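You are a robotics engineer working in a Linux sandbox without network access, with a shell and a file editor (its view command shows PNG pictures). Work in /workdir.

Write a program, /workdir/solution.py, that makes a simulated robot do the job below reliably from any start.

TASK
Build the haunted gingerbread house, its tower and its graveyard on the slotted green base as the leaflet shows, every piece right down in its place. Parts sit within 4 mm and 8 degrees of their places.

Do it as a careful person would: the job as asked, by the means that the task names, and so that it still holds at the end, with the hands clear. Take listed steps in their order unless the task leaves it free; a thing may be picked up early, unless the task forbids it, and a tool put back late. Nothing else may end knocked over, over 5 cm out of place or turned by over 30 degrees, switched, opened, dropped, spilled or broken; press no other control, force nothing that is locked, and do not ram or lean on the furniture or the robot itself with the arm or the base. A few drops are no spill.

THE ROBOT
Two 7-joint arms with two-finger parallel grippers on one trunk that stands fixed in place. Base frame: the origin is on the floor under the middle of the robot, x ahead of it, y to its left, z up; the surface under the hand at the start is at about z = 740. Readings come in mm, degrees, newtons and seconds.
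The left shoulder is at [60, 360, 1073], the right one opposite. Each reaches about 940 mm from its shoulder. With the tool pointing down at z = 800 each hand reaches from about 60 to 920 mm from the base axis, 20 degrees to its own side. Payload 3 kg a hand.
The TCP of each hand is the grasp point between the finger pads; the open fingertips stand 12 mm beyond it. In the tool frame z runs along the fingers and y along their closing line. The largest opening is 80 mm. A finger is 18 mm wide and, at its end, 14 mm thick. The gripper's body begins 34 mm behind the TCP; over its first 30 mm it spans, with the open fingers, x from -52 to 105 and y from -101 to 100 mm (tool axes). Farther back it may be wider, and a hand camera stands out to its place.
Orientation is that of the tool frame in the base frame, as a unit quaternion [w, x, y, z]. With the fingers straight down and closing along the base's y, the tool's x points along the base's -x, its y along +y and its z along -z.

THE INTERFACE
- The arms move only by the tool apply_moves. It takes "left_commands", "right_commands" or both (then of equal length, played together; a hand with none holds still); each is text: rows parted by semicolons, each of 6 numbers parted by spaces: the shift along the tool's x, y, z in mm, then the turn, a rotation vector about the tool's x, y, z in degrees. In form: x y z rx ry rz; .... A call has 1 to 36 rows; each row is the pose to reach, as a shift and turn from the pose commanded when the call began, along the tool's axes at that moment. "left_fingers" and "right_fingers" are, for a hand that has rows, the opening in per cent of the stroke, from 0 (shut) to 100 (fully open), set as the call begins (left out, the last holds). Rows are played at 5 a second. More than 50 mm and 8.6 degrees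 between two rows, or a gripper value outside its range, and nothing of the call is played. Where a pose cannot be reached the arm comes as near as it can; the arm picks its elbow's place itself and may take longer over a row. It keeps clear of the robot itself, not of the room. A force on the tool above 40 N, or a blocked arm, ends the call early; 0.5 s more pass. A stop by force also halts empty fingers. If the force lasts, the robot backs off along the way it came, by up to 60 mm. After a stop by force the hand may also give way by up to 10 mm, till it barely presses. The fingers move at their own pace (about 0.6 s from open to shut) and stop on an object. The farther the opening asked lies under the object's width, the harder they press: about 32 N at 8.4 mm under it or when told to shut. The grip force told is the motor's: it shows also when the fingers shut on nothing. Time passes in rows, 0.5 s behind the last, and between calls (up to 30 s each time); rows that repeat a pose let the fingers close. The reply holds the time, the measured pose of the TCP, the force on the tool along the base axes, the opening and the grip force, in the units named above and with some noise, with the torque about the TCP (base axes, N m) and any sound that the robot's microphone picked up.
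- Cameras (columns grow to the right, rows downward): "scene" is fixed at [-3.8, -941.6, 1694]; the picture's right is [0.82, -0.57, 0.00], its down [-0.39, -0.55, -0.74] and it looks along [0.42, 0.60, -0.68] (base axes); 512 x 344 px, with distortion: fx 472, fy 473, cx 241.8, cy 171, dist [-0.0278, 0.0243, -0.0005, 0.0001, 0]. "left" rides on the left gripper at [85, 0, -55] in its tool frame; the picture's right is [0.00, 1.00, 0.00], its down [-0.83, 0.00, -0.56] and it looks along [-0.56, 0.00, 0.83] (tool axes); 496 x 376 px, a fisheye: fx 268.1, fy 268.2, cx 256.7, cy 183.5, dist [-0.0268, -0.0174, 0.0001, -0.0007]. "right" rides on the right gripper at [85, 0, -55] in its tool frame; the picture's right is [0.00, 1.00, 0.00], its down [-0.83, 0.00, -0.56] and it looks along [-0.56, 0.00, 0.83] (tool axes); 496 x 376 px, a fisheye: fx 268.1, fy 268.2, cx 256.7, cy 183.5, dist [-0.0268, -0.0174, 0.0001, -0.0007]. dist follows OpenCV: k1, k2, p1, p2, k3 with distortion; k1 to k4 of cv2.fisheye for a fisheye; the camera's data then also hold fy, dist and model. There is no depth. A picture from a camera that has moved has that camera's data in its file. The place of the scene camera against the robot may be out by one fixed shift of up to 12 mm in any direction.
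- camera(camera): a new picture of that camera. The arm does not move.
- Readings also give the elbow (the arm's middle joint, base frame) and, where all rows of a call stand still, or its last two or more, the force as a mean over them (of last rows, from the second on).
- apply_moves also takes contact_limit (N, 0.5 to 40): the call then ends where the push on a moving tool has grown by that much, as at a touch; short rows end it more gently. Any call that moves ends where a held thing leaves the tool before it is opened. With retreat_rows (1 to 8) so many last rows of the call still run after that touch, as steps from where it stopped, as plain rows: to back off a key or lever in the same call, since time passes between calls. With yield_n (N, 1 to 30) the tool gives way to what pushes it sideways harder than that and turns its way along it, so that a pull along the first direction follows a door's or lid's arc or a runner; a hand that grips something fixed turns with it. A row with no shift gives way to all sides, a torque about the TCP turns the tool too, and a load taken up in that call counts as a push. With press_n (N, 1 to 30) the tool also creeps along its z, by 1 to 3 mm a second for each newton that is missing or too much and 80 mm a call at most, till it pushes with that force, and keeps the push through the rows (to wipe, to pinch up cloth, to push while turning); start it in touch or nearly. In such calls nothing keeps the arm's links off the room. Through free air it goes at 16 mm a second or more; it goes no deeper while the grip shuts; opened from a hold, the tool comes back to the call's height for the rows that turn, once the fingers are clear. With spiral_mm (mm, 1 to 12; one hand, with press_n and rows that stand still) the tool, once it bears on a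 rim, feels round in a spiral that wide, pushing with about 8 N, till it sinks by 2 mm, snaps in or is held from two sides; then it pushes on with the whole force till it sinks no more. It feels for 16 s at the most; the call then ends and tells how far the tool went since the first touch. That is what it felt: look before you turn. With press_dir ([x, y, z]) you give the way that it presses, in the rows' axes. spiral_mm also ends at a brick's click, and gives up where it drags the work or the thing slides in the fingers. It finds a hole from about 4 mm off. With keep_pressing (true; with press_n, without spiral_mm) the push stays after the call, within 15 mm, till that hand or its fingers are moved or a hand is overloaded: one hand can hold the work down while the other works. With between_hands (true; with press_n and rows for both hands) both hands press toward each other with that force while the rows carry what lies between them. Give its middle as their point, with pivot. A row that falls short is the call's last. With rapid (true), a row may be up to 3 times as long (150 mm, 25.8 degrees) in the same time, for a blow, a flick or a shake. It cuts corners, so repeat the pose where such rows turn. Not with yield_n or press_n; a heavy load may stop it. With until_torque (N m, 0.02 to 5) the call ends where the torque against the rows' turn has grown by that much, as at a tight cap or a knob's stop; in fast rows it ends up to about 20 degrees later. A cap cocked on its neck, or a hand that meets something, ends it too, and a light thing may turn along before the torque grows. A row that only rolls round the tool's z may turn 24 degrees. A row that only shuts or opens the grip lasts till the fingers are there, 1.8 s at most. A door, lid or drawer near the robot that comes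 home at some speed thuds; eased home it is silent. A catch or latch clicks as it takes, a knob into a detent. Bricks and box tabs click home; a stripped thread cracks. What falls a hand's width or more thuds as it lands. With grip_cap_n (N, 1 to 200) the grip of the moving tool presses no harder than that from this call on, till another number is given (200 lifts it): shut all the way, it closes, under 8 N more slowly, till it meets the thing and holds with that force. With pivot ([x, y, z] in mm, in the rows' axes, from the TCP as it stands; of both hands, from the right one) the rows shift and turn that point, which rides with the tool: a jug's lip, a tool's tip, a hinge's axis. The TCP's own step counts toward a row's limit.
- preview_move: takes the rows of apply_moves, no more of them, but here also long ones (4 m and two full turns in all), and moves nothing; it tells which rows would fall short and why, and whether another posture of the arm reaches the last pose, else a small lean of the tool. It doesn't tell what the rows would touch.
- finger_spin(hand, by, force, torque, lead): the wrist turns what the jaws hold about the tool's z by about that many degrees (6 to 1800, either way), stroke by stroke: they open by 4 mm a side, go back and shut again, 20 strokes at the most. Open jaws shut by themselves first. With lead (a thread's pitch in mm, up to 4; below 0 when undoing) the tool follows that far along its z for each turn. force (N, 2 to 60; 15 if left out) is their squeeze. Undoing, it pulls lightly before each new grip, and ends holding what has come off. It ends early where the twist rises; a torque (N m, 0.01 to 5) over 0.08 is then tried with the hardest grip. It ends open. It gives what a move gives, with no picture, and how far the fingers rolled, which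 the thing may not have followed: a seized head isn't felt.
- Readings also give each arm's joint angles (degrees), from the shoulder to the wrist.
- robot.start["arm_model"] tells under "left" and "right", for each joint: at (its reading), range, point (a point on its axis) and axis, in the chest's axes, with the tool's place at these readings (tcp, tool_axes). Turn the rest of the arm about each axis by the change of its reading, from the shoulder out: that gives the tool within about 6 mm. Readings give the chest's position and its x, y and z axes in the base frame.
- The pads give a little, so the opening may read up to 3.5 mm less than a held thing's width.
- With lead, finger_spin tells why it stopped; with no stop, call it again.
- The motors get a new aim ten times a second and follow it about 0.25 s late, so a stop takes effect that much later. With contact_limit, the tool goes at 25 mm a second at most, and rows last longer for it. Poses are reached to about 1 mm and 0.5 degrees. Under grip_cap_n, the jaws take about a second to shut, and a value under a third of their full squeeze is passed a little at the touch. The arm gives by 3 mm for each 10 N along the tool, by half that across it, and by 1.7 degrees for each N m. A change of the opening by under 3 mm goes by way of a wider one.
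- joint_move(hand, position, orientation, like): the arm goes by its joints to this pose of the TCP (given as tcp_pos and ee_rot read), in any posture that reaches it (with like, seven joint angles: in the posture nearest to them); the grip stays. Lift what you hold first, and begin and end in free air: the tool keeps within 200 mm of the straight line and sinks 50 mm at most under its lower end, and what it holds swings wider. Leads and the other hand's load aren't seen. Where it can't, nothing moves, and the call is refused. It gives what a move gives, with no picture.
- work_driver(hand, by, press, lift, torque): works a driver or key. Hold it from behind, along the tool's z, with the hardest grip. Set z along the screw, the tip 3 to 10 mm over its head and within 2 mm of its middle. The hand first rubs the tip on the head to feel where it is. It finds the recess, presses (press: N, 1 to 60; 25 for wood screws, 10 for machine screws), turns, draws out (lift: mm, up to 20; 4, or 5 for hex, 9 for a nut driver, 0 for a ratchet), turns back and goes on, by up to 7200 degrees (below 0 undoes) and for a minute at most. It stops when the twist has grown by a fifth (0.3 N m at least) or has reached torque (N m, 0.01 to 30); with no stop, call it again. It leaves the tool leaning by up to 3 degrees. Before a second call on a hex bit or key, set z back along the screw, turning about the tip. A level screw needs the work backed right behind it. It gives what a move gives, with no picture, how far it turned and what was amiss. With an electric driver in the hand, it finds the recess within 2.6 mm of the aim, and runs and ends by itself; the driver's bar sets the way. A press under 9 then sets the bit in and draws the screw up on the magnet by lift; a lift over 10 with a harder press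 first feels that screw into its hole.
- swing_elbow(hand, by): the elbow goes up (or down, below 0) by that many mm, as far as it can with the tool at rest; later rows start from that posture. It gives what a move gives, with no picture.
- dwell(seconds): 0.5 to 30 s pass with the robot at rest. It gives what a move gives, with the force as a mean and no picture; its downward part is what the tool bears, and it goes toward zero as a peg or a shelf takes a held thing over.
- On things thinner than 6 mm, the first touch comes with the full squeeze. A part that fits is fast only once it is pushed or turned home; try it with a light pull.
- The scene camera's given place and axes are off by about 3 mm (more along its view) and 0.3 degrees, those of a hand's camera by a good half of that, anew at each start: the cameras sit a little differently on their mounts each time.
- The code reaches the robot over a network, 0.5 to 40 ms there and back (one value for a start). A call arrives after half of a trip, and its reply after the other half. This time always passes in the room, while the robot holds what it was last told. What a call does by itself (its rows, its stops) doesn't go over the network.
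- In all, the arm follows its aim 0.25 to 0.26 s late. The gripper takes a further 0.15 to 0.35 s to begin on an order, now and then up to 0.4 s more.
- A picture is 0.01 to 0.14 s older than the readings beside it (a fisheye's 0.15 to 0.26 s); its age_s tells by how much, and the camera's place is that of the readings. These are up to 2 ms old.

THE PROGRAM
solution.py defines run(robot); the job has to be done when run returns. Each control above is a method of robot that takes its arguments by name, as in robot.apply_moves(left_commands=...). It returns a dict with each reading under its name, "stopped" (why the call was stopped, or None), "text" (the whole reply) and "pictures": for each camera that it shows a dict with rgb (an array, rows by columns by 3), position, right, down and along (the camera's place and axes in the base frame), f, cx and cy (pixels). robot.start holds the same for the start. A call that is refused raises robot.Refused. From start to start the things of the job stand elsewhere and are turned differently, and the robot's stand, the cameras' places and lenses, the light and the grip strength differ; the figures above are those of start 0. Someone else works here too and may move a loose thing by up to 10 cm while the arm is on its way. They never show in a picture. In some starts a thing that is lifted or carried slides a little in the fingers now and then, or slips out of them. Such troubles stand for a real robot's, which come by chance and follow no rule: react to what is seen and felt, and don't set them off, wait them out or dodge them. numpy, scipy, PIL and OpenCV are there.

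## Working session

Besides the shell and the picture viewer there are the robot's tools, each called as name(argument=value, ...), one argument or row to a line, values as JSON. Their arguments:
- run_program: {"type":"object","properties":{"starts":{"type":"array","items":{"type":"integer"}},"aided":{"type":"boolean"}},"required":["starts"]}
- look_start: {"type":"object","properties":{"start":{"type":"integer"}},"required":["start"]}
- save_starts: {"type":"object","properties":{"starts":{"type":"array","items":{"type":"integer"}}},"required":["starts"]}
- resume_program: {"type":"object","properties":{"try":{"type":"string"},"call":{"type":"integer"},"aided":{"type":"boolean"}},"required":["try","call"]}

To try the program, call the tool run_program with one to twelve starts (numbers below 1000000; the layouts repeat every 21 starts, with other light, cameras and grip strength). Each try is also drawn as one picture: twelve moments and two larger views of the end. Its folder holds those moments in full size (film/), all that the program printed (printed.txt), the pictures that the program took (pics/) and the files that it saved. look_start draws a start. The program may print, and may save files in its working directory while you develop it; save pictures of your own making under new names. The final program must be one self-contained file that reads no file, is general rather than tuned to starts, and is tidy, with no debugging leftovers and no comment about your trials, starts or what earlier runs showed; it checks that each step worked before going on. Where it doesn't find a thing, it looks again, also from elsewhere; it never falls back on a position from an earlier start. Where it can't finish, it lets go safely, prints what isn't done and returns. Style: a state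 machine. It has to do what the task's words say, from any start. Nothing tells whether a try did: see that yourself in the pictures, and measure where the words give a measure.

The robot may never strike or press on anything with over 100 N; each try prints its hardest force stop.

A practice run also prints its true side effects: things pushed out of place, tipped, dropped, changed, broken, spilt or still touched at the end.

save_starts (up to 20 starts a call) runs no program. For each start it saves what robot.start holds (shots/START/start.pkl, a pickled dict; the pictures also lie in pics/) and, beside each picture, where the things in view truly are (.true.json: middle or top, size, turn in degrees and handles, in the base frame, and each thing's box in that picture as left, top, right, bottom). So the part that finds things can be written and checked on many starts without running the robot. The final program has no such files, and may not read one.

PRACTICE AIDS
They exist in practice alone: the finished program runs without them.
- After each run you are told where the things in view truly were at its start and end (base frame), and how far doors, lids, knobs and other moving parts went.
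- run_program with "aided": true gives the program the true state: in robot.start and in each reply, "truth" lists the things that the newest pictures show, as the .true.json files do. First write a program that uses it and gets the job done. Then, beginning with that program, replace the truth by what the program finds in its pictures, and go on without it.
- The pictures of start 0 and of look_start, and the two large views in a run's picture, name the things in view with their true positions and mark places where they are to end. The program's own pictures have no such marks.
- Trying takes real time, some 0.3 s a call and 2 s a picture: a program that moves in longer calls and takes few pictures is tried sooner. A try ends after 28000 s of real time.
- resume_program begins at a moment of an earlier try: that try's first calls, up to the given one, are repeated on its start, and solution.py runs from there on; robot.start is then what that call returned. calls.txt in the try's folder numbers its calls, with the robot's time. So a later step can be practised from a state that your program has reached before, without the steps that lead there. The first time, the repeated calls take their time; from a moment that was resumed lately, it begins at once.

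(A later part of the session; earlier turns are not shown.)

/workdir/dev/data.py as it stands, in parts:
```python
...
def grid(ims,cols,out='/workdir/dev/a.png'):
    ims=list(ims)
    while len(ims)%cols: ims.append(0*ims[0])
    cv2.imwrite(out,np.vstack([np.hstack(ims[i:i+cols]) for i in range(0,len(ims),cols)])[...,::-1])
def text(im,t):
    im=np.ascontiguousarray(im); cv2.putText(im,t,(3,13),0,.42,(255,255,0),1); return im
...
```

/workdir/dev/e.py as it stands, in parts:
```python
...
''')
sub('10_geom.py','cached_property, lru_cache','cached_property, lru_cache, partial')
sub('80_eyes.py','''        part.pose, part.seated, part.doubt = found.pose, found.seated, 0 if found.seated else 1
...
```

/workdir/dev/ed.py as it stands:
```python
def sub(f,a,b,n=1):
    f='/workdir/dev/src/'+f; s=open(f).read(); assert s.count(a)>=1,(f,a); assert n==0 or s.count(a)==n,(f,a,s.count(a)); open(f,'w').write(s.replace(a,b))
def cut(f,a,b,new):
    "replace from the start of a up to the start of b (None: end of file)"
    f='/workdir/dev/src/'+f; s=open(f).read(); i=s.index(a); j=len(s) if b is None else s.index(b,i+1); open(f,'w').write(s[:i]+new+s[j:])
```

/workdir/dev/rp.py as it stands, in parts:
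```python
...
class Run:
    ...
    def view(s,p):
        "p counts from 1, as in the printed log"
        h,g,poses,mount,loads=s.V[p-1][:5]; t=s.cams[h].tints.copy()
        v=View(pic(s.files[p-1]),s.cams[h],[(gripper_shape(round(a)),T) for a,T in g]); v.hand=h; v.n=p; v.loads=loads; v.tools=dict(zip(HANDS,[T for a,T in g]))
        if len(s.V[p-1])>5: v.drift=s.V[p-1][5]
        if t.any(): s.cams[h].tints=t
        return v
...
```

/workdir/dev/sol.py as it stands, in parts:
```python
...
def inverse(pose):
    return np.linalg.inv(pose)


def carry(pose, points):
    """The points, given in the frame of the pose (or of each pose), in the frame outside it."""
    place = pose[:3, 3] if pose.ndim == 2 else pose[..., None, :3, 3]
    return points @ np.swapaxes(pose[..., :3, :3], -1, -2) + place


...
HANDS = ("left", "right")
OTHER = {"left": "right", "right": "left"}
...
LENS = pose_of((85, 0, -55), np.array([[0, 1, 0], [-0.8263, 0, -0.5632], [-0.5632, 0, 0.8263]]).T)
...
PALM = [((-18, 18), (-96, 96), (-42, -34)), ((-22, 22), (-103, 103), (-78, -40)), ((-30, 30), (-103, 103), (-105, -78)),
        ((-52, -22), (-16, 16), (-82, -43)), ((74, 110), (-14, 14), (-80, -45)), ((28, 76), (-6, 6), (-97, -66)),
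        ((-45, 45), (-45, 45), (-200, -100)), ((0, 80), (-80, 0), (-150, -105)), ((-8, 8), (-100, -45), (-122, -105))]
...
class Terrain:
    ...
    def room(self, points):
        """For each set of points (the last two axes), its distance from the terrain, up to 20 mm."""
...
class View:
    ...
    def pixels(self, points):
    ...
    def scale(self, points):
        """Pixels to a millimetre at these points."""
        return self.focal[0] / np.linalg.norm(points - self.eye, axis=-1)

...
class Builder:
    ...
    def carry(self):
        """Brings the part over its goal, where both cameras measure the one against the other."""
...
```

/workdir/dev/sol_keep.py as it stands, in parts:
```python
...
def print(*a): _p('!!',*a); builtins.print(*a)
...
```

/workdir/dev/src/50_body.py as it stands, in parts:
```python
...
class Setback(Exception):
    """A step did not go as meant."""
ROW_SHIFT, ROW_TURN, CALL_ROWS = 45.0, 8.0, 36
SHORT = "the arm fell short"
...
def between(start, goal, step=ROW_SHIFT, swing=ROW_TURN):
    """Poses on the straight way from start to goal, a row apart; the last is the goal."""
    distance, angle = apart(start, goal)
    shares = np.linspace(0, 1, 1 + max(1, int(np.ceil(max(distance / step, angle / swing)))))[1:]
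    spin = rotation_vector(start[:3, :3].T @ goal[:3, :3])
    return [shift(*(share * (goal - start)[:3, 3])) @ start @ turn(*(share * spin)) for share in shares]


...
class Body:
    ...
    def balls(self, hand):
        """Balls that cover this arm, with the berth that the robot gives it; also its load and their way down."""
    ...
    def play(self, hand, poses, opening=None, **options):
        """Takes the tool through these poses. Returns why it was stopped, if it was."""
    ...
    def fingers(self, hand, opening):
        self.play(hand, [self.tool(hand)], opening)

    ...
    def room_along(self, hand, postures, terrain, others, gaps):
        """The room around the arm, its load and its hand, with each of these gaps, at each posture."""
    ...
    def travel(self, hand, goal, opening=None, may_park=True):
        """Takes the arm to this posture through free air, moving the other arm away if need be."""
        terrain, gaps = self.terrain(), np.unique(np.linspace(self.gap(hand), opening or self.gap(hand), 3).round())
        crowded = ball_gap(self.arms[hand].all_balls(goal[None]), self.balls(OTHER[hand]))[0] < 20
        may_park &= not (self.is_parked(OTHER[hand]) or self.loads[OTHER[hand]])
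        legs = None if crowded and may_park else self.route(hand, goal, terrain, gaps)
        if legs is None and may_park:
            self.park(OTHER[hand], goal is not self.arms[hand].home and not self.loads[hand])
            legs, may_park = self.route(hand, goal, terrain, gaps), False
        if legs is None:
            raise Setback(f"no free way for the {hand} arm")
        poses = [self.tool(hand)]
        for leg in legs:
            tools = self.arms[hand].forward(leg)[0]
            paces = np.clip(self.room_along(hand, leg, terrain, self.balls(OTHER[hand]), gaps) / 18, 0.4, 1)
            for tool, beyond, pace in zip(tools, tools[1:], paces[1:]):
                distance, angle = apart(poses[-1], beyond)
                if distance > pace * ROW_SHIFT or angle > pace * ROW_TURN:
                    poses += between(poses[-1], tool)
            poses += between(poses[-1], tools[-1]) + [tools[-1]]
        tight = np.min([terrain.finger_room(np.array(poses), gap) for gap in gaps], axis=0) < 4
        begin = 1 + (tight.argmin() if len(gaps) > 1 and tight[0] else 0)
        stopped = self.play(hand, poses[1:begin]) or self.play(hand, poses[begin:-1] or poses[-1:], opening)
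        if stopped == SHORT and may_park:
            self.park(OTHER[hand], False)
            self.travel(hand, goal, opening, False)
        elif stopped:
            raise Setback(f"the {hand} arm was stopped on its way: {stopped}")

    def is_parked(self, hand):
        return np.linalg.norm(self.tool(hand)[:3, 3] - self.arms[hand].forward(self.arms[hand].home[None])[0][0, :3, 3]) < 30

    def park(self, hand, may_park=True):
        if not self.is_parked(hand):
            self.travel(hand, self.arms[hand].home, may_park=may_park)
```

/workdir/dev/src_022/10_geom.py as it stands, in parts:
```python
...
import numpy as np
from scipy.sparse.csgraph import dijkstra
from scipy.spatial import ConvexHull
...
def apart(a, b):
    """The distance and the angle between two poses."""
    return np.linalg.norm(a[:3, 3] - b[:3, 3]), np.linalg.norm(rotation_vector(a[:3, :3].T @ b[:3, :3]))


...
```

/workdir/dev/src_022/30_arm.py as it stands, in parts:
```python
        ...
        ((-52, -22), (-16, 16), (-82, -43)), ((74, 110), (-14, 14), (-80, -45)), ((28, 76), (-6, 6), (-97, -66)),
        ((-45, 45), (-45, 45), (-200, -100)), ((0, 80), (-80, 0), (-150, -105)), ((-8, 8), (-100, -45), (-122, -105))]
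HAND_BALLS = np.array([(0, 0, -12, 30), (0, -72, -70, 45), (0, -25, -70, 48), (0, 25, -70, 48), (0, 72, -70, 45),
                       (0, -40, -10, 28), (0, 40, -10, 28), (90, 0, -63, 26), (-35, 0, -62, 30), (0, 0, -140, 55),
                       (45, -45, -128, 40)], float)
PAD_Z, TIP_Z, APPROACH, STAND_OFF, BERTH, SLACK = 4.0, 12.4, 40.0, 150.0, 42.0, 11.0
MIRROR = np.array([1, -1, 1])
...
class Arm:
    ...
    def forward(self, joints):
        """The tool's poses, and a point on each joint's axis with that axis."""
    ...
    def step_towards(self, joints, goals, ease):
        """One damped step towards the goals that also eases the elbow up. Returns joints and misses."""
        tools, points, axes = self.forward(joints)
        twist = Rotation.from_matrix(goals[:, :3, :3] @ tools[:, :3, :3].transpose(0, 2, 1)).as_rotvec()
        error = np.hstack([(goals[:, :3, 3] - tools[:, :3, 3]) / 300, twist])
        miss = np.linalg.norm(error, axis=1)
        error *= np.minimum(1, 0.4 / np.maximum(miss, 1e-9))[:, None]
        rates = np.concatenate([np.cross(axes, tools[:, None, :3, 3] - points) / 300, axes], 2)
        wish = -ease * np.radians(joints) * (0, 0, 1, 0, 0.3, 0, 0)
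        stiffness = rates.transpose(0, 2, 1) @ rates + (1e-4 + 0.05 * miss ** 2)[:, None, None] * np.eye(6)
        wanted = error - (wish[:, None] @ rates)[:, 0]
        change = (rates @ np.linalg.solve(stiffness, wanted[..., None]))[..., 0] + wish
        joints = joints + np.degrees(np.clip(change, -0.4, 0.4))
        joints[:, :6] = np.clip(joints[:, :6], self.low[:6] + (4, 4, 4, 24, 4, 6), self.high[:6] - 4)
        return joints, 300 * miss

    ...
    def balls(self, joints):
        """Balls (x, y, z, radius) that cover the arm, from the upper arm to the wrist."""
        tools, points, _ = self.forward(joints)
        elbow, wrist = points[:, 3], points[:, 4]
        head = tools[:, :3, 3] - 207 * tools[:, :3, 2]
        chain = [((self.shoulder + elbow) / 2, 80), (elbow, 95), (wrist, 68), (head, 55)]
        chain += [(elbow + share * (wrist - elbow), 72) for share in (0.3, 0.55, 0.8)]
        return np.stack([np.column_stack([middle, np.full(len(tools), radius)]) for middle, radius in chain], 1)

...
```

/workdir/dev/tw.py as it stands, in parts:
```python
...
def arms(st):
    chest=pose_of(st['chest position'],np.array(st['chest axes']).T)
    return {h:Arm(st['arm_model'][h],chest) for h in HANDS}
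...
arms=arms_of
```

```bash
cd /workdir/dev; cat src/45_plan.py
```

```text
@dataclass
class Leg:
    """One carrying of a part: where it is let go, what each twist there costs later, and by how many of its
    sides it is turned there; the hand, the grasp and its width; and the posture and the opening for picking
    it up or, once it is held, for letting it go; and the seating into which the fingers tip it as they close, if they do.
    If it is let go into the other hand, that hand's leg is the next."""
    cost: float
    part: Thing
    place: Place
    later: np.ndarray
    twist: int
    hand: str
    grasp: np.ndarray
    width: float
    joints: np.ndarray
    opening: float
    seating: int
    next: object = None


def gripped_pose(part, seating):
    return part.kind.seatings(part.pose)[seating] if seating else part.pose


def cheapest(legs):
    """The cheapest of these legs; None if none of them can be gone."""
    return min((leg for leg in legs if leg and leg.cost < np.inf), key=lambda leg: leg.cost, default=None)


FACED, WELL_FACED = 0.35, 1.2


def heading_costs(part):
    """The cost of each twist at the part's place, for showing another side than the leaflet does."""
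    kind = part.kind
    return (20 if kind.faces == 1 else 3) * (part.faced > FACED) * (np.arange(kind.sides) % (kind.sides // kind.faces) > 0)


# Points all over the bench and beside it, and a round patch of points about one.
SITES = np.array(list(product(range(-465, 466, 15), range(-120, 121, 15), [0])), float)
PATCH = np.vstack([[0, 0], circle(0.5, 6), circle(1, 12)]) @ np.eye(2, 3)
# Poses over the bench at which the hands may meet; x points from the left one to the right one.
MEETINGS = np.array([shift(x, y, z) @ turn(z=heading) @ turn(x=roll) for x, y, z, heading, roll in product(
    (-260, -190, 0, 190, 260), (-100, -20), (90, 140, 210), (-30, 0, 30), range(0, 360, 30))])


class Ways:
    """The ways in which a part can be carried from where it is, or from another seating in its socket."""
    STOPOVER, HANDOVER = 3.0, 5.0

    def __init__(self, world, arms, part, seating=0):
        self.world, self.arms, self.part, self.seating, self.barred = world, arms, part, seating, []
        self.terrain, self.grasps = Terrain(world.seen(part)), grasps_of(part.kind)

    @cached_property
    def start(self):
        """The stances at the part as it is, with a price on those that are like a misgrip."""
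        start = self.at(gripped_pose(self.part, self.seating), self.part.seated)
        for here, tool in product(start, self.part.misgrips):
            alike = np.linalg.norm(here.tools[..., :3, 3] - tool[:3, 3], axis=-1) < 9
            alike &= (np.abs(here.tools[..., :3, 1] @ tool[:3, 1]) > 0.9) & (here.tools[..., :3, 2] @ tool[:3, 2] > 0.9)
            here.pick_cost += 1.5 * alike
        return start

    def pick_cost(self):
        return min(here.pick_cost.min() for here in self.start)

    def at(self, pose, seated=True):
        return [stances(self.terrain, self.arms[hand], self.grasps, pose, seated) for hand in HANDS]

    def costs(self, start, end):
        """The cost of each way between two poses: by the twist at the end, hand, side and number."""
        return np.array([[here.pick_cost + np.roll(there.put_cost, -twist, 0) for here, there in zip(start, end)]
                         for twist in range(self.part.kind.sides)])

    def pick_leg(self, costs, place, later=None, twist=0):
        """The leg that begins with the cheapest of these grasps (by hand, side and number)."""
        hand, side, number = np.unravel_index(costs.argmin(), costs.shape)
        here = self.start[hand]
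        return Leg(costs.min(), self.part, place, later, twist, HANDS[hand], self.grasps.tools[side, number],
                   self.grasps.widths[number], here.joints[side, number],
                   min(STROKE, here.pick_opening[side, number] + 25 * bool(self.seating)), self.seating)

    def leg(self, place, end, later):
        """The best leg to this place, given what each twist there costs later."""
        costs = self.costs(self.start, end) + np.reshape(later, (-1, 1, 1, 1))
        twist = costs.min((1, 2, 3)).argmin()
        return self.pick_leg(costs[twist], place, later, twist)

    def passed(self, costs):
        """Given what each grasp (by hand, side and number) costs from then on, the same if the other hand first takes over."""
        return np.array([[(passing_costs(self.part.kind) + np.roll(taken, -side, 0)).min((1, 2)) for side in range(len(taken))]
                         for taken in costs[::-1]]) + self.HANDOVER + self.part.stopovers

    def handover(self, costs):
        """The best leg into the other hand, given what each grasp costs from then on."""
        return self.pick_leg(self.passed(costs) + [here.pick_cost for here in self.start], Place(0, self.part.name, None, "air"))

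    def by_other_hand(self, ends):
        """The first leg of the best way to one of these ends (a place, the stances there and what each twist there
        costs later) on which the part is passed from hand to hand once or twice."""
        costs = np.full((len(HANDS), *self.grasps.tools.shape[:2]), np.inf)
        for place, stances, later in ends:
            for twist, price in enumerate(later if place not in self.barred else ()):
                costs = np.minimum(costs, [np.roll(there.put_cost, -twist, 0) + price for there in stances])
        return self.handover(np.minimum(costs, self.passed(costs)))

    def rests(self):
        """Places on level, free patches beside the base and its path where the part can be laid, in each way and heading."""
        world, part = self.world, self.part
        patches = carry(world.bench.pose, SITES[:, None] + max(26, 0.8 * part.shape.radius) * PATCH)
        patches[..., 2] = world.floor(patches) + 20
        middles = patches[:, 0]
        free = (np.ptp(patches[..., 2], axis=1) == 0) & (self.terrain.room(patches) > 19)
        free &= cdist(middles, [pose[:3, 3] for pose in [world.base.pose, *world.path]]).min(1) > 190
        nearest = np.min([np.linalg.norm(middles - other.middle, axis=1) for other in world.seen(part)], axis=0)
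        merits = np.minimum(nearest, 130) - 0.2 * np.linalg.norm(middles - part.middle, axis=1) - 0.2 * middles[:, 0]
        for _ in range(2):
            if free.any():
                middle = middles[free][merits[free].argmax()]
                free &= np.linalg.norm(middles - middle, axis=1) > 100
                for tilt, heading in product(part.kind.rests[bool(part.kind.peg):], range(0, 360, 60)):
                    pose = shift(*middle) @ turn(z=heading) @ turn(x=tilt) @ shift(*-part.shape.middle)
                    yield Place(0, part.name, inverse(world.bench.pose) @ world.laid_down(part.shape, pose), "bench", False)

    def stopover(self, stop, end, later):
        """A socket, the stances there and, by the part's twist there, the least cost of taking it on to the end."""
        middle = self.at(self.world.goal(stop))
        costs = self.costs(middle, end).min((1, 2, 3))
        least = np.array([np.min(costs + np.roll(later, -twist)) for twist in range(len(later))])
        return stop, middle, least + self.STOPOVER + self.part.stopovers + (stop.on == "base")

    def first_leg(self, place):
        """The first leg of the best way to this place of the leaflet, if there is one. If the direct way is hard, the
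        part may be gripped anew in a socket on the way, or be passed from hand to hand once or twice."""
        end, later = self.at(self.world.goal(place)), heading_costs(self.part)
        ends = [(place, end, later)]
        best = cheapest([self.leg(*ends[0])])
        if max(self.pick_cost(), min(there.put_cost.min() for there in end)) == np.inf:
            return None
        if not best or best.cost > 6 + self.part.stopovers:
            ends += [self.stopover(stop, end, later) for stop in self.world.sockets(self.part)]
            best = cheapest(self.leg(*each) for each in ends)
        if not best or best.cost > 9 + self.part.stopovers:
            best = cheapest([best, self.by_other_hand(ends)])
        return best

    def shelves(self, places):
        """These places as ends, each with the cost of picking the part up there again."""
        middles = [(place, self.at(self.world.goal(place), place.socket)) for place in places]
        return [(place, middle, np.full(self.part.kind.sides, min(there.pick_cost.min() for there in middle)))
                for place, middle in middles]

    def leg_aside(self):
        """The first leg that puts the part aside where it is handy, in a rack if that can be; None if there is none."""
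        ends = self.shelves(socket for socket in self.world.sockets(self.part) if socket.on == "bench")
        return (cheapest(self.leg(*end) for end in ends) or cheapest([self.by_other_hand(ends)])
                or cheapest(self.leg(*end) for end in self.shelves(self.rests())))


class WaysOn(Ways):
    """The ways in which the part of a leg can be carried on as it sits in the hand, but not to the barred places."""

    def __init__(self, body, leg, barred):
        super().__init__(body.world, body.arms, leg.part)
        self.last, self.barred, self.joints = leg, barred, body.joints(leg.hand)
        self.grasp = inverse(body.loads[leg.hand][1])
        tools = np.array([[leg.part.kind.twist(side) @ self.grasp] for side in range(leg.part.kind.sides)])
        self.held = Grasps(tools, np.array([leg.width]), np.zeros(1))

    def pick_cost(self):
        return 0.0

    def leg(self, place, _, later):
        last = self.last
        end = stances(self.terrain, self.arms[last.hand], self.held, self.world.goal(place), place.socket)
        costs = end.put_cost[:, 0] + later + np.linalg.norm((end.joints[:, 0] - self.joints) * JOINT_WEIGHTS, axis=1) / 150
        twist = np.argmin(costs + 2 * (place is last.place) * (np.arange(len(costs)) != last.twist))
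        return replace(last, cost=np.inf if place in self.barred else costs[twist], place=place, later=later, twist=twist,
                       grasp=self.grasp, joints=end.joints[twist, 0], opening=end.put_opening[twist, 0], next=None)

    def meeting(self, grasps):
        """The best pose for the part while the hands hold it with these grasps, its cost, and by hand the postures
        there and a stand-off away."""
        world, shape = self.world, self.part.shape
        across = Rotation.align_vectors([grasps["left"][:3, 2] - grasps["right"][:3, 2]], [(1, 0, 0)])[0]
        poses = world.bench.pose @ MEETINGS @ inverse(pose_of(shape.middle, across.as_matrix()))
        costs = MEETINGS[:, 2, 3] / 60 + 3 * (world.floor(carry(poses, shape.middle[None])[:, 0]) == BASE_Z)
        costs += crowding(self.terrain.room(carry(poses, shape.corners)) - 13)
        postures = {}
        for hand, grasp in grasps.items():
            arm, tools = self.arms[hand], poses @ grasp
            near = arm.solve(tools)[0]
            for back in (0, STAND_OFF):
                postures[hand, back], strains = arm.solve(tools @ shift(z=-back), near)
                rooms = self.terrain.arm_room(tools @ shift(z=-back), arm.balls(postures[hand, back]))
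                costs += strains + crowding(rooms - 6) + (angle_between(tools[:, :3, 2], -UP) / 75) ** 2
        costs += np.linalg.norm((postures[self.last.hand, 0] - self.joints) * JOINT_WEIGHTS, axis=1) / 100
        return poses[costs.argmin()], costs.min(), {key: joints[costs.argmin()] for key, joints in postures.items()}

    def handover(self, costs):
        last, giver, taker = self.last, self.last.hand, OTHER[self.last.hand]
        costs = costs[HANDS.index(taker)] + taking_costs(self.part.kind, self.grasp, last.width)
        for side, number in zip(*np.unravel_index(np.argsort(costs, axis=None)[:5], costs.shape)):
            grasp, width = self.grasps.tools[side, number], self.grasps.widths[number]
            pose, cost, postures = self.meeting({giver: self.grasp, taker: grasp})
            if cost < np.inf:
                leg = replace(last, cost=costs[side, number] + self.HANDOVER + self.part.stopovers, twist=0, grasp=self.grasp,
                              place=Place(0, self.part.name, inverse(self.world.bench.pose) @ pose, "air"),
                              joints=postures[giver, 0], opening=min(STROKE, last.width + SLACK))
                return replace(leg, next=replace(leg, hand=taker, grasp=grasp, width=width, joints=postures[taker, STAND_OFF],
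                                                 opening=min(STROKE, width + SLACK)))
        return None


def best_leg(world, arms, place):
    """The first leg for filling this place with one of the parts seen, if there is one. A panel that is just out
    of reach is tipped towards the hand in its slot."""
    parts = [part for part in world.spare_parts(place.kind) if part.pose is not None]
    there = [part for part in parts if np.linalg.norm((part.pose - world.goal(place))[:3, 3]) < 25]
    return (cheapest(Ways(world, arms, part).first_leg(place) for part in there or parts)
            or cheapest(Ways(world, arms, part, seating).first_leg(place) for part in there or parts if part.seated
                        for seating in range(1, len(part.kind.seatings(part.pose)))))


def rehearsal(world):
    """Fills the open places of a copy of the world one by one, yielding the copy and the place before each."""
    world = world.copy()
    for place in world.open_places():
        yield world, place
        place.part = world.spare_parts(place.kind)[0]
        place.part.pose, place.part.seated, place.part.doubt = world.goal(place), True, 0


def within_reach(world, arms):
    """Whether the hands can let every part go at its place with ease, as the base now stands."""
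    world = world.copy()
    for part in world.spare_parts():
        part.pose = None
    for later, place in rehearsal(world):
        terrain, grasps = Terrain(later.seen()), grasps_of(KINDS[place.kind])
        if all(stances(terrain, arm, grasps, later.goal(place), True).put_cost.min() > 7 for arm in arms.values()):
            return False
    return True


def shut_in(world, arms):
    """The loose parts that will be much harder to pick up in their turn than they are now."""
    parts = []
    for later, place in rehearsal(world):
        part = later.spare_parts(place.kind)[0]
        now = world.parts[later.parts.index(part)]
        if part.pose is not None and not part.seated and (cost := Ways(later, arms, part).pick_cost()) > 3.5:
            parts += [now] * bool(cost > Ways(world, arms, now).pick_cost() + 2)
    return parts


# ----------------------------------------------------------------------------------------------
# Sliding the base to where the hands can reach all of it
# ----------------------------------------------------------------------------------------------

BASE_RIM = np.unique(BASE.edges["at"][:, :2].round(), axis=0) @ np.eye(2, 3) - 7.5 * UP
BASE_SPOTS = np.array(list(product(range(-54, 55, 3), range(-141, 61, 3), [BASE_Z - RACK_Z])))


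def base_path(world, arms):
    """Close poses that lead the base, as clear of the racks as can be, to between them and square to the
    bench. The path is empty if the hands reach all its places where it stands, or if it would jam."""
    if within_reach(world, arms):
        return []
    terrain = Terrain([world.bench] + world.borne_by(world.bench) + [world.leaflet] * (world.leaflet.pose is not None))
    start = inverse(world.bench.pose) @ world.base.pose
    spots, strides = np.array([shift(*spot) for spot in BASE_SPOTS]), cdist(BASE_SPOTS, BASE_SPOTS, "sqeuclidean")
    costs, trail = cdist([start[:3, 3]], BASE_SPOTS, "sqeuclidean")[0], []
    for heading in yaw_of(start) * np.linspace(1.1, -0.3, 80).clip(0, 1):
        poses, totals = world.bench.pose @ spots @ turn(z=heading), costs + strides
        rooms = terrain.room(carry(poses, BASE_RIM))
        costs = totals.min(1) + np.maximum(0, 9 - rooms) ** 4 + np.maximum(0, poses[:, 0, 3] - 780)
        trail.append((poses, rooms, totals.argmin(1)))
    wish = 0, min(-15, 700 - world.bench.pose[0, 3]), 0
    spot, path = (costs + 4 * cdist([wish], BASE_SPOTS, "sqeuclidean")[0]).argmin(), []
    for poses, rooms, before in trail[::-1]:
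        if rooms[spot] < 1:
            return []
        path, spot = [poses[spot]] + path, before[spot]
    return path


def handle_leg(world, arms, place):
    """The leg on which the side wall in this place, gripped low by its ends, draws the base along its path."""
    ways = Ways(world, arms, place.part)
    ends = ways.at(world.path[-1] @ inverse(world.base.pose) @ place.part.pose)
    for here, there in zip(ways.start, ends):
        fit_for_it = (ways.grasps.widths > 2 * PANEL) & (np.abs(there.joints - here.joints)[..., 6] < 150)
        here.pick_cost += np.where(fit_for_it, ways.grasps.tools[0, :, 2, 3] / 10, np.inf)
    return cheapest([ways.leg(place, ends, np.array([0, np.inf]))])


def swept_parts(world):
    """The loose parts that the base would touch on its path."""
    return [part for part in world.spare_parts() if part.pose is not None and not part.seated
            and Terrain([part]).room(carry(np.array(world.path), BASE_RIM)).min() < 5]
```

```bash
cd /workdir/dev; export OMP_NUM_THREADS=1; cat > t3.py <<'E'
from rp import *
R=Run('023_start121'); ims=[]; cand={h:[] for h in HANDS}
for p,x in enumerate(R.V,1):
    h=x[0]; o=OTHER[h]; T=dict(zip(HANDS,[t for a,t in x[1]])); L=carry(inverse(T[h]@LENS),carry(T[o],np.array([[0,0,-125.]])))[0]
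    if L[2]>0 and np.hypot(*L[:2])/L[2]<.62 and L[2]<450: cand[h].append(p)
print(cand)
for h in HANDS:
  for p in [cand[h][i] for i in np.linspace(0,len(cand[h])-1,4).astype(int)]:
    v=R.view(p); T=v.tools[OTHER[h]]; c=v.pixels(carry(T,np.array([0,0,-120.]))); r=150*v.scale(carry(T,np.array([0,0,-120.]))); k=190/r
    im=cv2.warpAffine((255*(v.rgb/255)**.75).astype(np.uint8),np.array([[k,0,-k*(c[0]-r)],[0,k,-k*(c[1]-r)]]),(380,380),flags=cv2.INTER_CUBIC)
    for box,col in zip(PALM[6:],((0,255,255),(255,0,0),(0,255,0))):
        C=np.array(list(product(*box)),float)
        for a in C:
            for b in C:
                if (a!=b).sum()==1: cv2.polylines(im,[((v.pixels(carry(T,np.linspace(a,b,6)))-c+r)*k).astype(np.int32)],False,col,1)
    ims.append(text(im[::-1,::-1],f'{p} sees {OTHER[h]}'))
grid(ims,4)
E
python t3.py
```

```text
{'left': [22, 29, 30, 70, 75, 76, 80, 81, 90, 91, 95, 96, 100, 114, 115, 124, 125, 129, 130, 134, 135], 'right': [24, 26, 34, 36, 50, 52, 55, 60, 65, 85, 87, 102, 104, 112, 119, 121, 139, 141, 148, 150]}
```

View /workdir/dev/a.png

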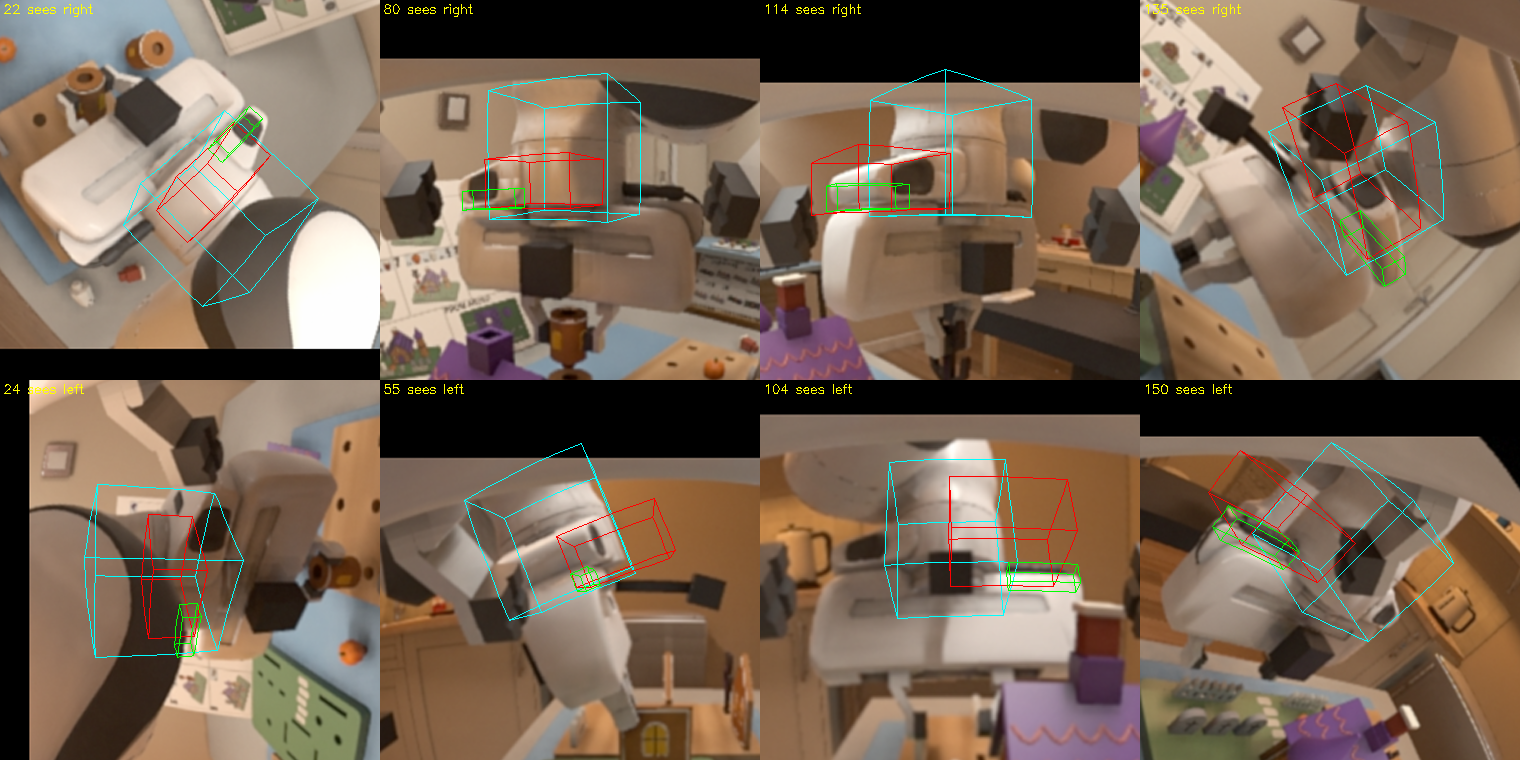

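```bash
cd /workdir/dev; cp -r src src_023; cat > e1.py <<'E'
from ed import *
sub('30_arm.py',"((-45, 45), (-45, 45), (-200, -100)), ((0, 80), (-80, 0), (-150, -105)), ((-8, 8), (-100, -45), (-122, -105))]","((-45, 45), (-45, 45), (-200, -100)), ((-24, 24), (-100, 100), (-146, -105))]")
sub('30_arm.py',"""                       (45, -45, -128, 40)], float)
""","""                       (0, -72, -120, 36), (0, 72, -120, 36)], float)
# Balls that cover the forearm: how far each lies back from the wrist and towards the other arm, and its radius.
FOREARM_BALLS = np.array([(0, 0, 62), (0, 78, 64), (70, 75, 52), (100, 0, 52), (140, 62, 52), (200, 22, 68), (280, 0, 72)], float)
""")
cut('30_arm.py','        tools, points, _ = self.forward(joints)\n        elbow, wrist','        return np.stack([np.column_stack',"""        tools, points, axes = self.forward(joints)
        elbow, wrist, axes = points[:, 3], points[:, 4], axes * np.sign(self.shoulder[1])
        chain = [((self.shoulder + elbow) / 2, 80), (elbow, 95)]
        chain += [(wrist + back * axes[:, 4] - inward * axes[:, 5], radius) for back, inward, radius in FOREARM_BALLS]
        chain += [(tools[:, :3, 3] - back * tools[:, :3, 2], radius) for back, radius in ((207, 55), (250, 50))]
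""")
cut('50_body.py','        poses = [self.tool(hand)]\n        for leg in legs:','    def is_parked','''        stopped = self.follow(hand, legs, terrain, gaps, opening)
        if stopped == SHORT and may_park:
            self.park(OTHER[hand], False)
            self.travel(hand, goal, opening, False)
        elif stopped:
            raise Setback(f"the {hand} arm was stopped on its way: {stopped}")

    def follow(self, hand, legs, terrain, gaps, opening):
        """Takes the arm along a route, and sets its fingers where they first have room. Returns why it was stopped, if it was."""
        for leg in legs:
            rooms = self.room_along(hand, leg, terrain, self.balls(OTHER[hand]), gaps)
            free = binary_opening(rooms > 15, np.ones(5), border_value=1)
            cuts = [0, *np.nonzero(free[1:] != free[:-1])[0] + 1, len(leg) - 1]
            for first, last in zip(cuts, cuts[1:]):
                stretch = slice(first, last + 1)
                if opening and rooms[first] > 8:
                    opening = self.fingers(hand, opening)
                stopped = self.swing(hand, leg[stretch]) if free[first] else self.creep(hand, leg[stretch], rooms[stretch])
                if stopped:
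                    return stopped
        return self.fingers(hand, opening) if opening else None

    def creep(self, hand, postures, rooms):
        """Takes the tool through the poses of these postures, the slower the less room it has."""
        tools, poses = self.arms[hand].forward(postures)[0], [self.tool(hand)]
        for tool, beyond, pace in zip(tools, tools[1:], np.clip(rooms[1:] / 18, 0.4, 1)):
            distance, angle = apart(poses[-1], beyond)
            if distance > pace * ROW_SHIFT or angle > pace * ROW_TURN:
                poses += between(poses[-1], tool)
        return self.play(hand, poses[1:] + between(poses[-1], tools[-1]))

    def swing(self, hand, postures):
        """Takes the arm by its joints along a line of postures, which keeps its elbow where it is meant to be."""
        tools = self.arms[hand].forward(postures)[0]
        places = tools[:, :3, 3]
        strays = places - np.linspace(places[0], places[-1], len(places))
        if np.linalg.norm(strays, axis=1).max() > 100 or strays[:, 2].min() < -30:
            half = len(postures) // 2
            return self.swing(hand, postures[:half + 1]) or self.swing(hand, postures[half:])
        goal = inverse(self.drifts[hand]) @ tools[-1]
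        x, y, z, w = Rotation.from_matrix(goal[:3, :3]).as_quat().tolist()
        try:
            self.reading = self.robot.joint_move(hand=hand, position=goal[:3, 3].tolist(), orientation=[w, x, y, z],
                                                 like=postures[-1].tolist())
        except self.robot.Refused:
            return self.creep(hand, postures, np.full(len(postures), 18.0))
        return self.reading["stopped"] or (SHORT if apart(self.tool(hand), tools[-1])[0] > 25 else None)

''')
sub('10_geom.py',"from scipy.sparse","from scipy.ndimage import binary_opening\nfrom scipy.sparse")
E
python e1.py; python build.py; cat p2m.py; grep -n "PALM\b\|PALM\[" src/*.py | cut -c1-140
```

```text
from mc import *
def aside(w,A,p):
    l=Ways(w,A,p).leg_aside(); b=Fake(w,A); o=''
    while l and l.place.on=='air':
        b.loads[l.hand]=l.part,inverse(l.grasp); b.j[l.hand]=l.joints; l=WaysOn(b,l,[]).leg_aside()
        if l and l.next: p.pose=w.goal(l.place); p.stopovers+=1; l=l.next; o+='air,'
    return o+do(w,l)+('' if l.place.socket else 'lie') if l else 'NONE'
for s in map(int,sys.argv[1:]):
    w=world(s); A=arms(start(s)); t0=time.time(); out=[]
    path=w.path=base_path(w,A)
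    if path:
        g=path[-1]; sw=swept_parts(w)
        out.append(f"BASE {carry(inverse(w.bench.pose),g[:3,3]).round()[:2]} yaw {yaw_of(g):.0f} {time.time()-t0:.0f}s")
        for p in sw:
            out.append('early '+aside(w,A,p))
        w.put_ground(w.base,g); w.path=[]
    for _ in range(6):
        for p in shut_in(w,A):
            l=aside(w,A,p); out.append('shut '+l)
            if l!='NONE': break
        else: break
    for pl in w.places:
        c=chain(w,A,pl)
        if pl.part is None: p=w.spare_parts(pl.kind)[0]; p.pose=w.goal(pl); p.seated=True; pl.part=p
        if len(c)>1 or not c[0][1:].isdigit() or int(c[0][1:])>4: out.append(pl.kind[:4]+':'+','.join(c))
    print(s,f'{time.time()-t0:.0f}s',' '.join(out),flush=True)
src/30_arm.py:14:PALM = [((-18, 18), (-96, 96), (-42, -34)), ((-22, 22), (-103, 103), (-78, -40)), ((-30, 30), (-103, 103), (-105, -78)),
src/30_arm.py:29:    boxes = np.sort(np.concatenate([finger, finger * MIRROR[:, None], PALM]), axis=2)
src/30_arm.py:47:FINGER_SKIN, PALM_SKIN = box_skin(FINGER, 4.5), box_skin(PALM[:6], 9)
src/30_arm.py:48:WRIST_SKIN = box_skin(PALM[6:], 20)
src/30_arm.py:96:    outward = np.outer(np.repeat([1, -1, 0], [len(FINGER), len(FINGER), len(PALM)]), (0, 1, 0))
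```

```bash
cd /workdir/dev; cat > e1.py <<'E'
from ed import *
sub('10_geom.py',"binary_opening","grey_opening")
sub('50_body.py',"binary_opening(rooms > 15, np.ones(5), border_value=1)","grey_opening(rooms, 5) > 15")
sub('50_body.py',"""                    opening = self.fingers(hand, opening)
""","""                    self.fingers(hand, opening)
                    opening = None
""")
sub('50_body.py',"""        return self.fingers(hand, opening) if opening else None
""","""        if opening:
            self.fingers(hand, opening)
        return None
""")
E
python e1.py; python build.py; export OMP_NUM_THREADS=1; (python p2m.py 0 1 2 3 4 5 6 7 8 9 10 > /tmp/pa.txt 2>&1 &) ; (python p2m.py 11 12 13 14 15 16 17 18 19 20 > /tmp/pb.txt 2>&1 &); bash dg.sh 023_start118 0 3000 150 | grep -n "slim\|!!\|SHORT\|stop:" | head -60
```

```text
14:search slim drum p12 True ([909.8,-300.0,756.0],90,False) e0.65 n465 w0.89 faced 20.5
21:search slim drum p16 True ([911.6,-300.1,755.8],90,False) e0.69 n554 w1.02 faced 37.5
81:[405s c215 p50] plan slim drum right cost 8.4 w32 lean 15 -> wide drum slim drum step 5
82:confirm slim drum p51 True [0.6,0.1,-1.3,-2.1,-1.2,-1.0] e0.82 n258 w0.96 faced 5.4
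85:measure_load slim drum p53 True [-0.3,-1.5,-0.2,1.1,0.1,3.0] e0.76 n365  faced 9.9
89:measure_seat slim drum p55 True [0.2,0.2,-1.7,0,0.3,-4.4] e0.70 n328 w0.99 faced 9.2
91:[464s c242 p55] plan spire right cost 5.1 w42 lean 42 -> slim drum spire step 6
94:confirm slim drum p58 True [-0.2,-0.6,0.2,0.2,0,3.0] e0.70 n375 w0.75 faced 11.7
98:!! insert: the spire stopped 19 mm short
100:confirm slim drum p60 True [-0.1,0,0.1,0,0,-0.0] e0.66 n539 w0.71 faced 11.7
104:!! insert: the spire stopped 19 mm short
106:confirm slim drum p62 True [0.1,0.1,0,0,0,-0.0] e0.75 n412 w0.76 faced 11.7
110:!! insert: the spire stopped 19 mm short
117:[608s c297 p63] plan spire right cost 5.0 w42 lean 41 -> slim drum spire step 6
120:confirm slim drum p66 True [0,0.1,0,0,0.1,-0.0] e0.69 n408 w0.69 faced 11.7
124:!! insert: the spire stopped 19 mm short
126:confirm slim drum p68 True [-0.1,-0.3,0.2,-0.1,-0.1,0.0] e0.66 n544 w0.75 faced 12.9
130:!! insert: the spire stopped 20 mm short
132:confirm slim drum p70 True [0.3,-0.7,0.2,0,-0.1,0.0] e0.62 n445 w0.69 faced 12.9
136:!! insert: the spire stopped 20 mm short
143:[732s c347 p72] plan spire right cost 5.0 w42 lean 56 -> slim drum spire step 6
144:stop: row 10 (right hand): the force on the tool passed its limit F [0.8,0.1,3.3]  []
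146:!! pick: the right arm was stopped on its way: row 10 (right hand): the force on the tool passed its limit at 40 N (the readings are from after the st
159:[802s c383 p82] plan spire right cost 5.9 w42 lean 41 -> slim drum spire step 6
162:confirm slim drum p85 True [-0.1,1.8,-0.3,-0.8,0.1,0.0] e0.71 n373 w0.72 faced 12.8
166:!! insert: the spire stopped 19 mm short
168:confirm slim drum p87 True [-0.2,-0.4,0,0.7,-0.1,-1.5] e0.67 n476 w0.73 faced 13.8
172:!! insert: the spire stopped 19 mm short
174:confirm slim drum p89 True [0.4,-0.7,0.1,0.1,0.1,-0.0] e0.66 n367 w0.65 faced 13.8
178:!! insert: the spire stopped 21 mm short
185:[934s c436 p91] plan spire right cost 5.2 w42 lean 41 -> slim drum spire step 6
188:confirm slim drum p94 True [-0.1,1.0,-0.2,-0.6,0,1.5] e0.70 n381 w0.71 faced 10.0
192:!! insert: the spire stopped 18 mm short
194:confirm slim drum p96 True [-0.2,-0.6,0,0.7,-0.1,-1.5] e0.63 n511 w0.73 faced 13.2
198:!! insert: the spire stopped 19 mm short
200:confirm slim drum p98 True [0.7,-0.5,0.3,-0.4,0.1,-0.0] e0.58 n422 w0.58 faced 13.2
204:!! insert: the spire stopped 20 mm short
211:[1058s c489 p100] plan spire right cost 5.0 w42 lean 41 -> slim drum spire step 6
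214:confirm slim drum p103 True [-0.1,0.4,0.6,-0.3,-0.1,-0.0] e0.68 n440 w0.69 faced 13.2
218:!! insert: the spire stopped 20 mm short
220:confirm slim drum p105 True [-0.4,0.3,-0.5,0.1,0.2,0.0] e0.71 n505 w0.72 faced 13.2
224:!! insert: the spire stopped 19 mm short
226:confirm slim drum p107 True [0.9,-0.1,0.6,0,0,-0.0] e0.71 n426 w0.72 faced 13.2
230:!! insert: the spire stopped 20 mm short
237:[1178s c540 p109] plan spire right cost 4.9 w42 lean 41 -> slim drum spire step 6
240:confirm slim drum p112 True [-0.3,1.1,-0.8,0.5,-0.2,-0.0] e0.68 n432 w0.67 faced 13.2
244:!! insert: the spire stopped 19 mm short
246:confirm slim drum p114 True [-0.6,-0.6,-0.3,0.3,-0.1,-0.0] e0.65 n521 w0.72 faced 13.2
250:!! insert: the spire stopped 19 mm short
252:confirm slim drum p116 True [0.3,-0.1,-0.1,-0.4,0.2,-0.0] e0.75 n374 w0.76 faced 13.2
256:!! insert: the spire stopped 19 mm short
```

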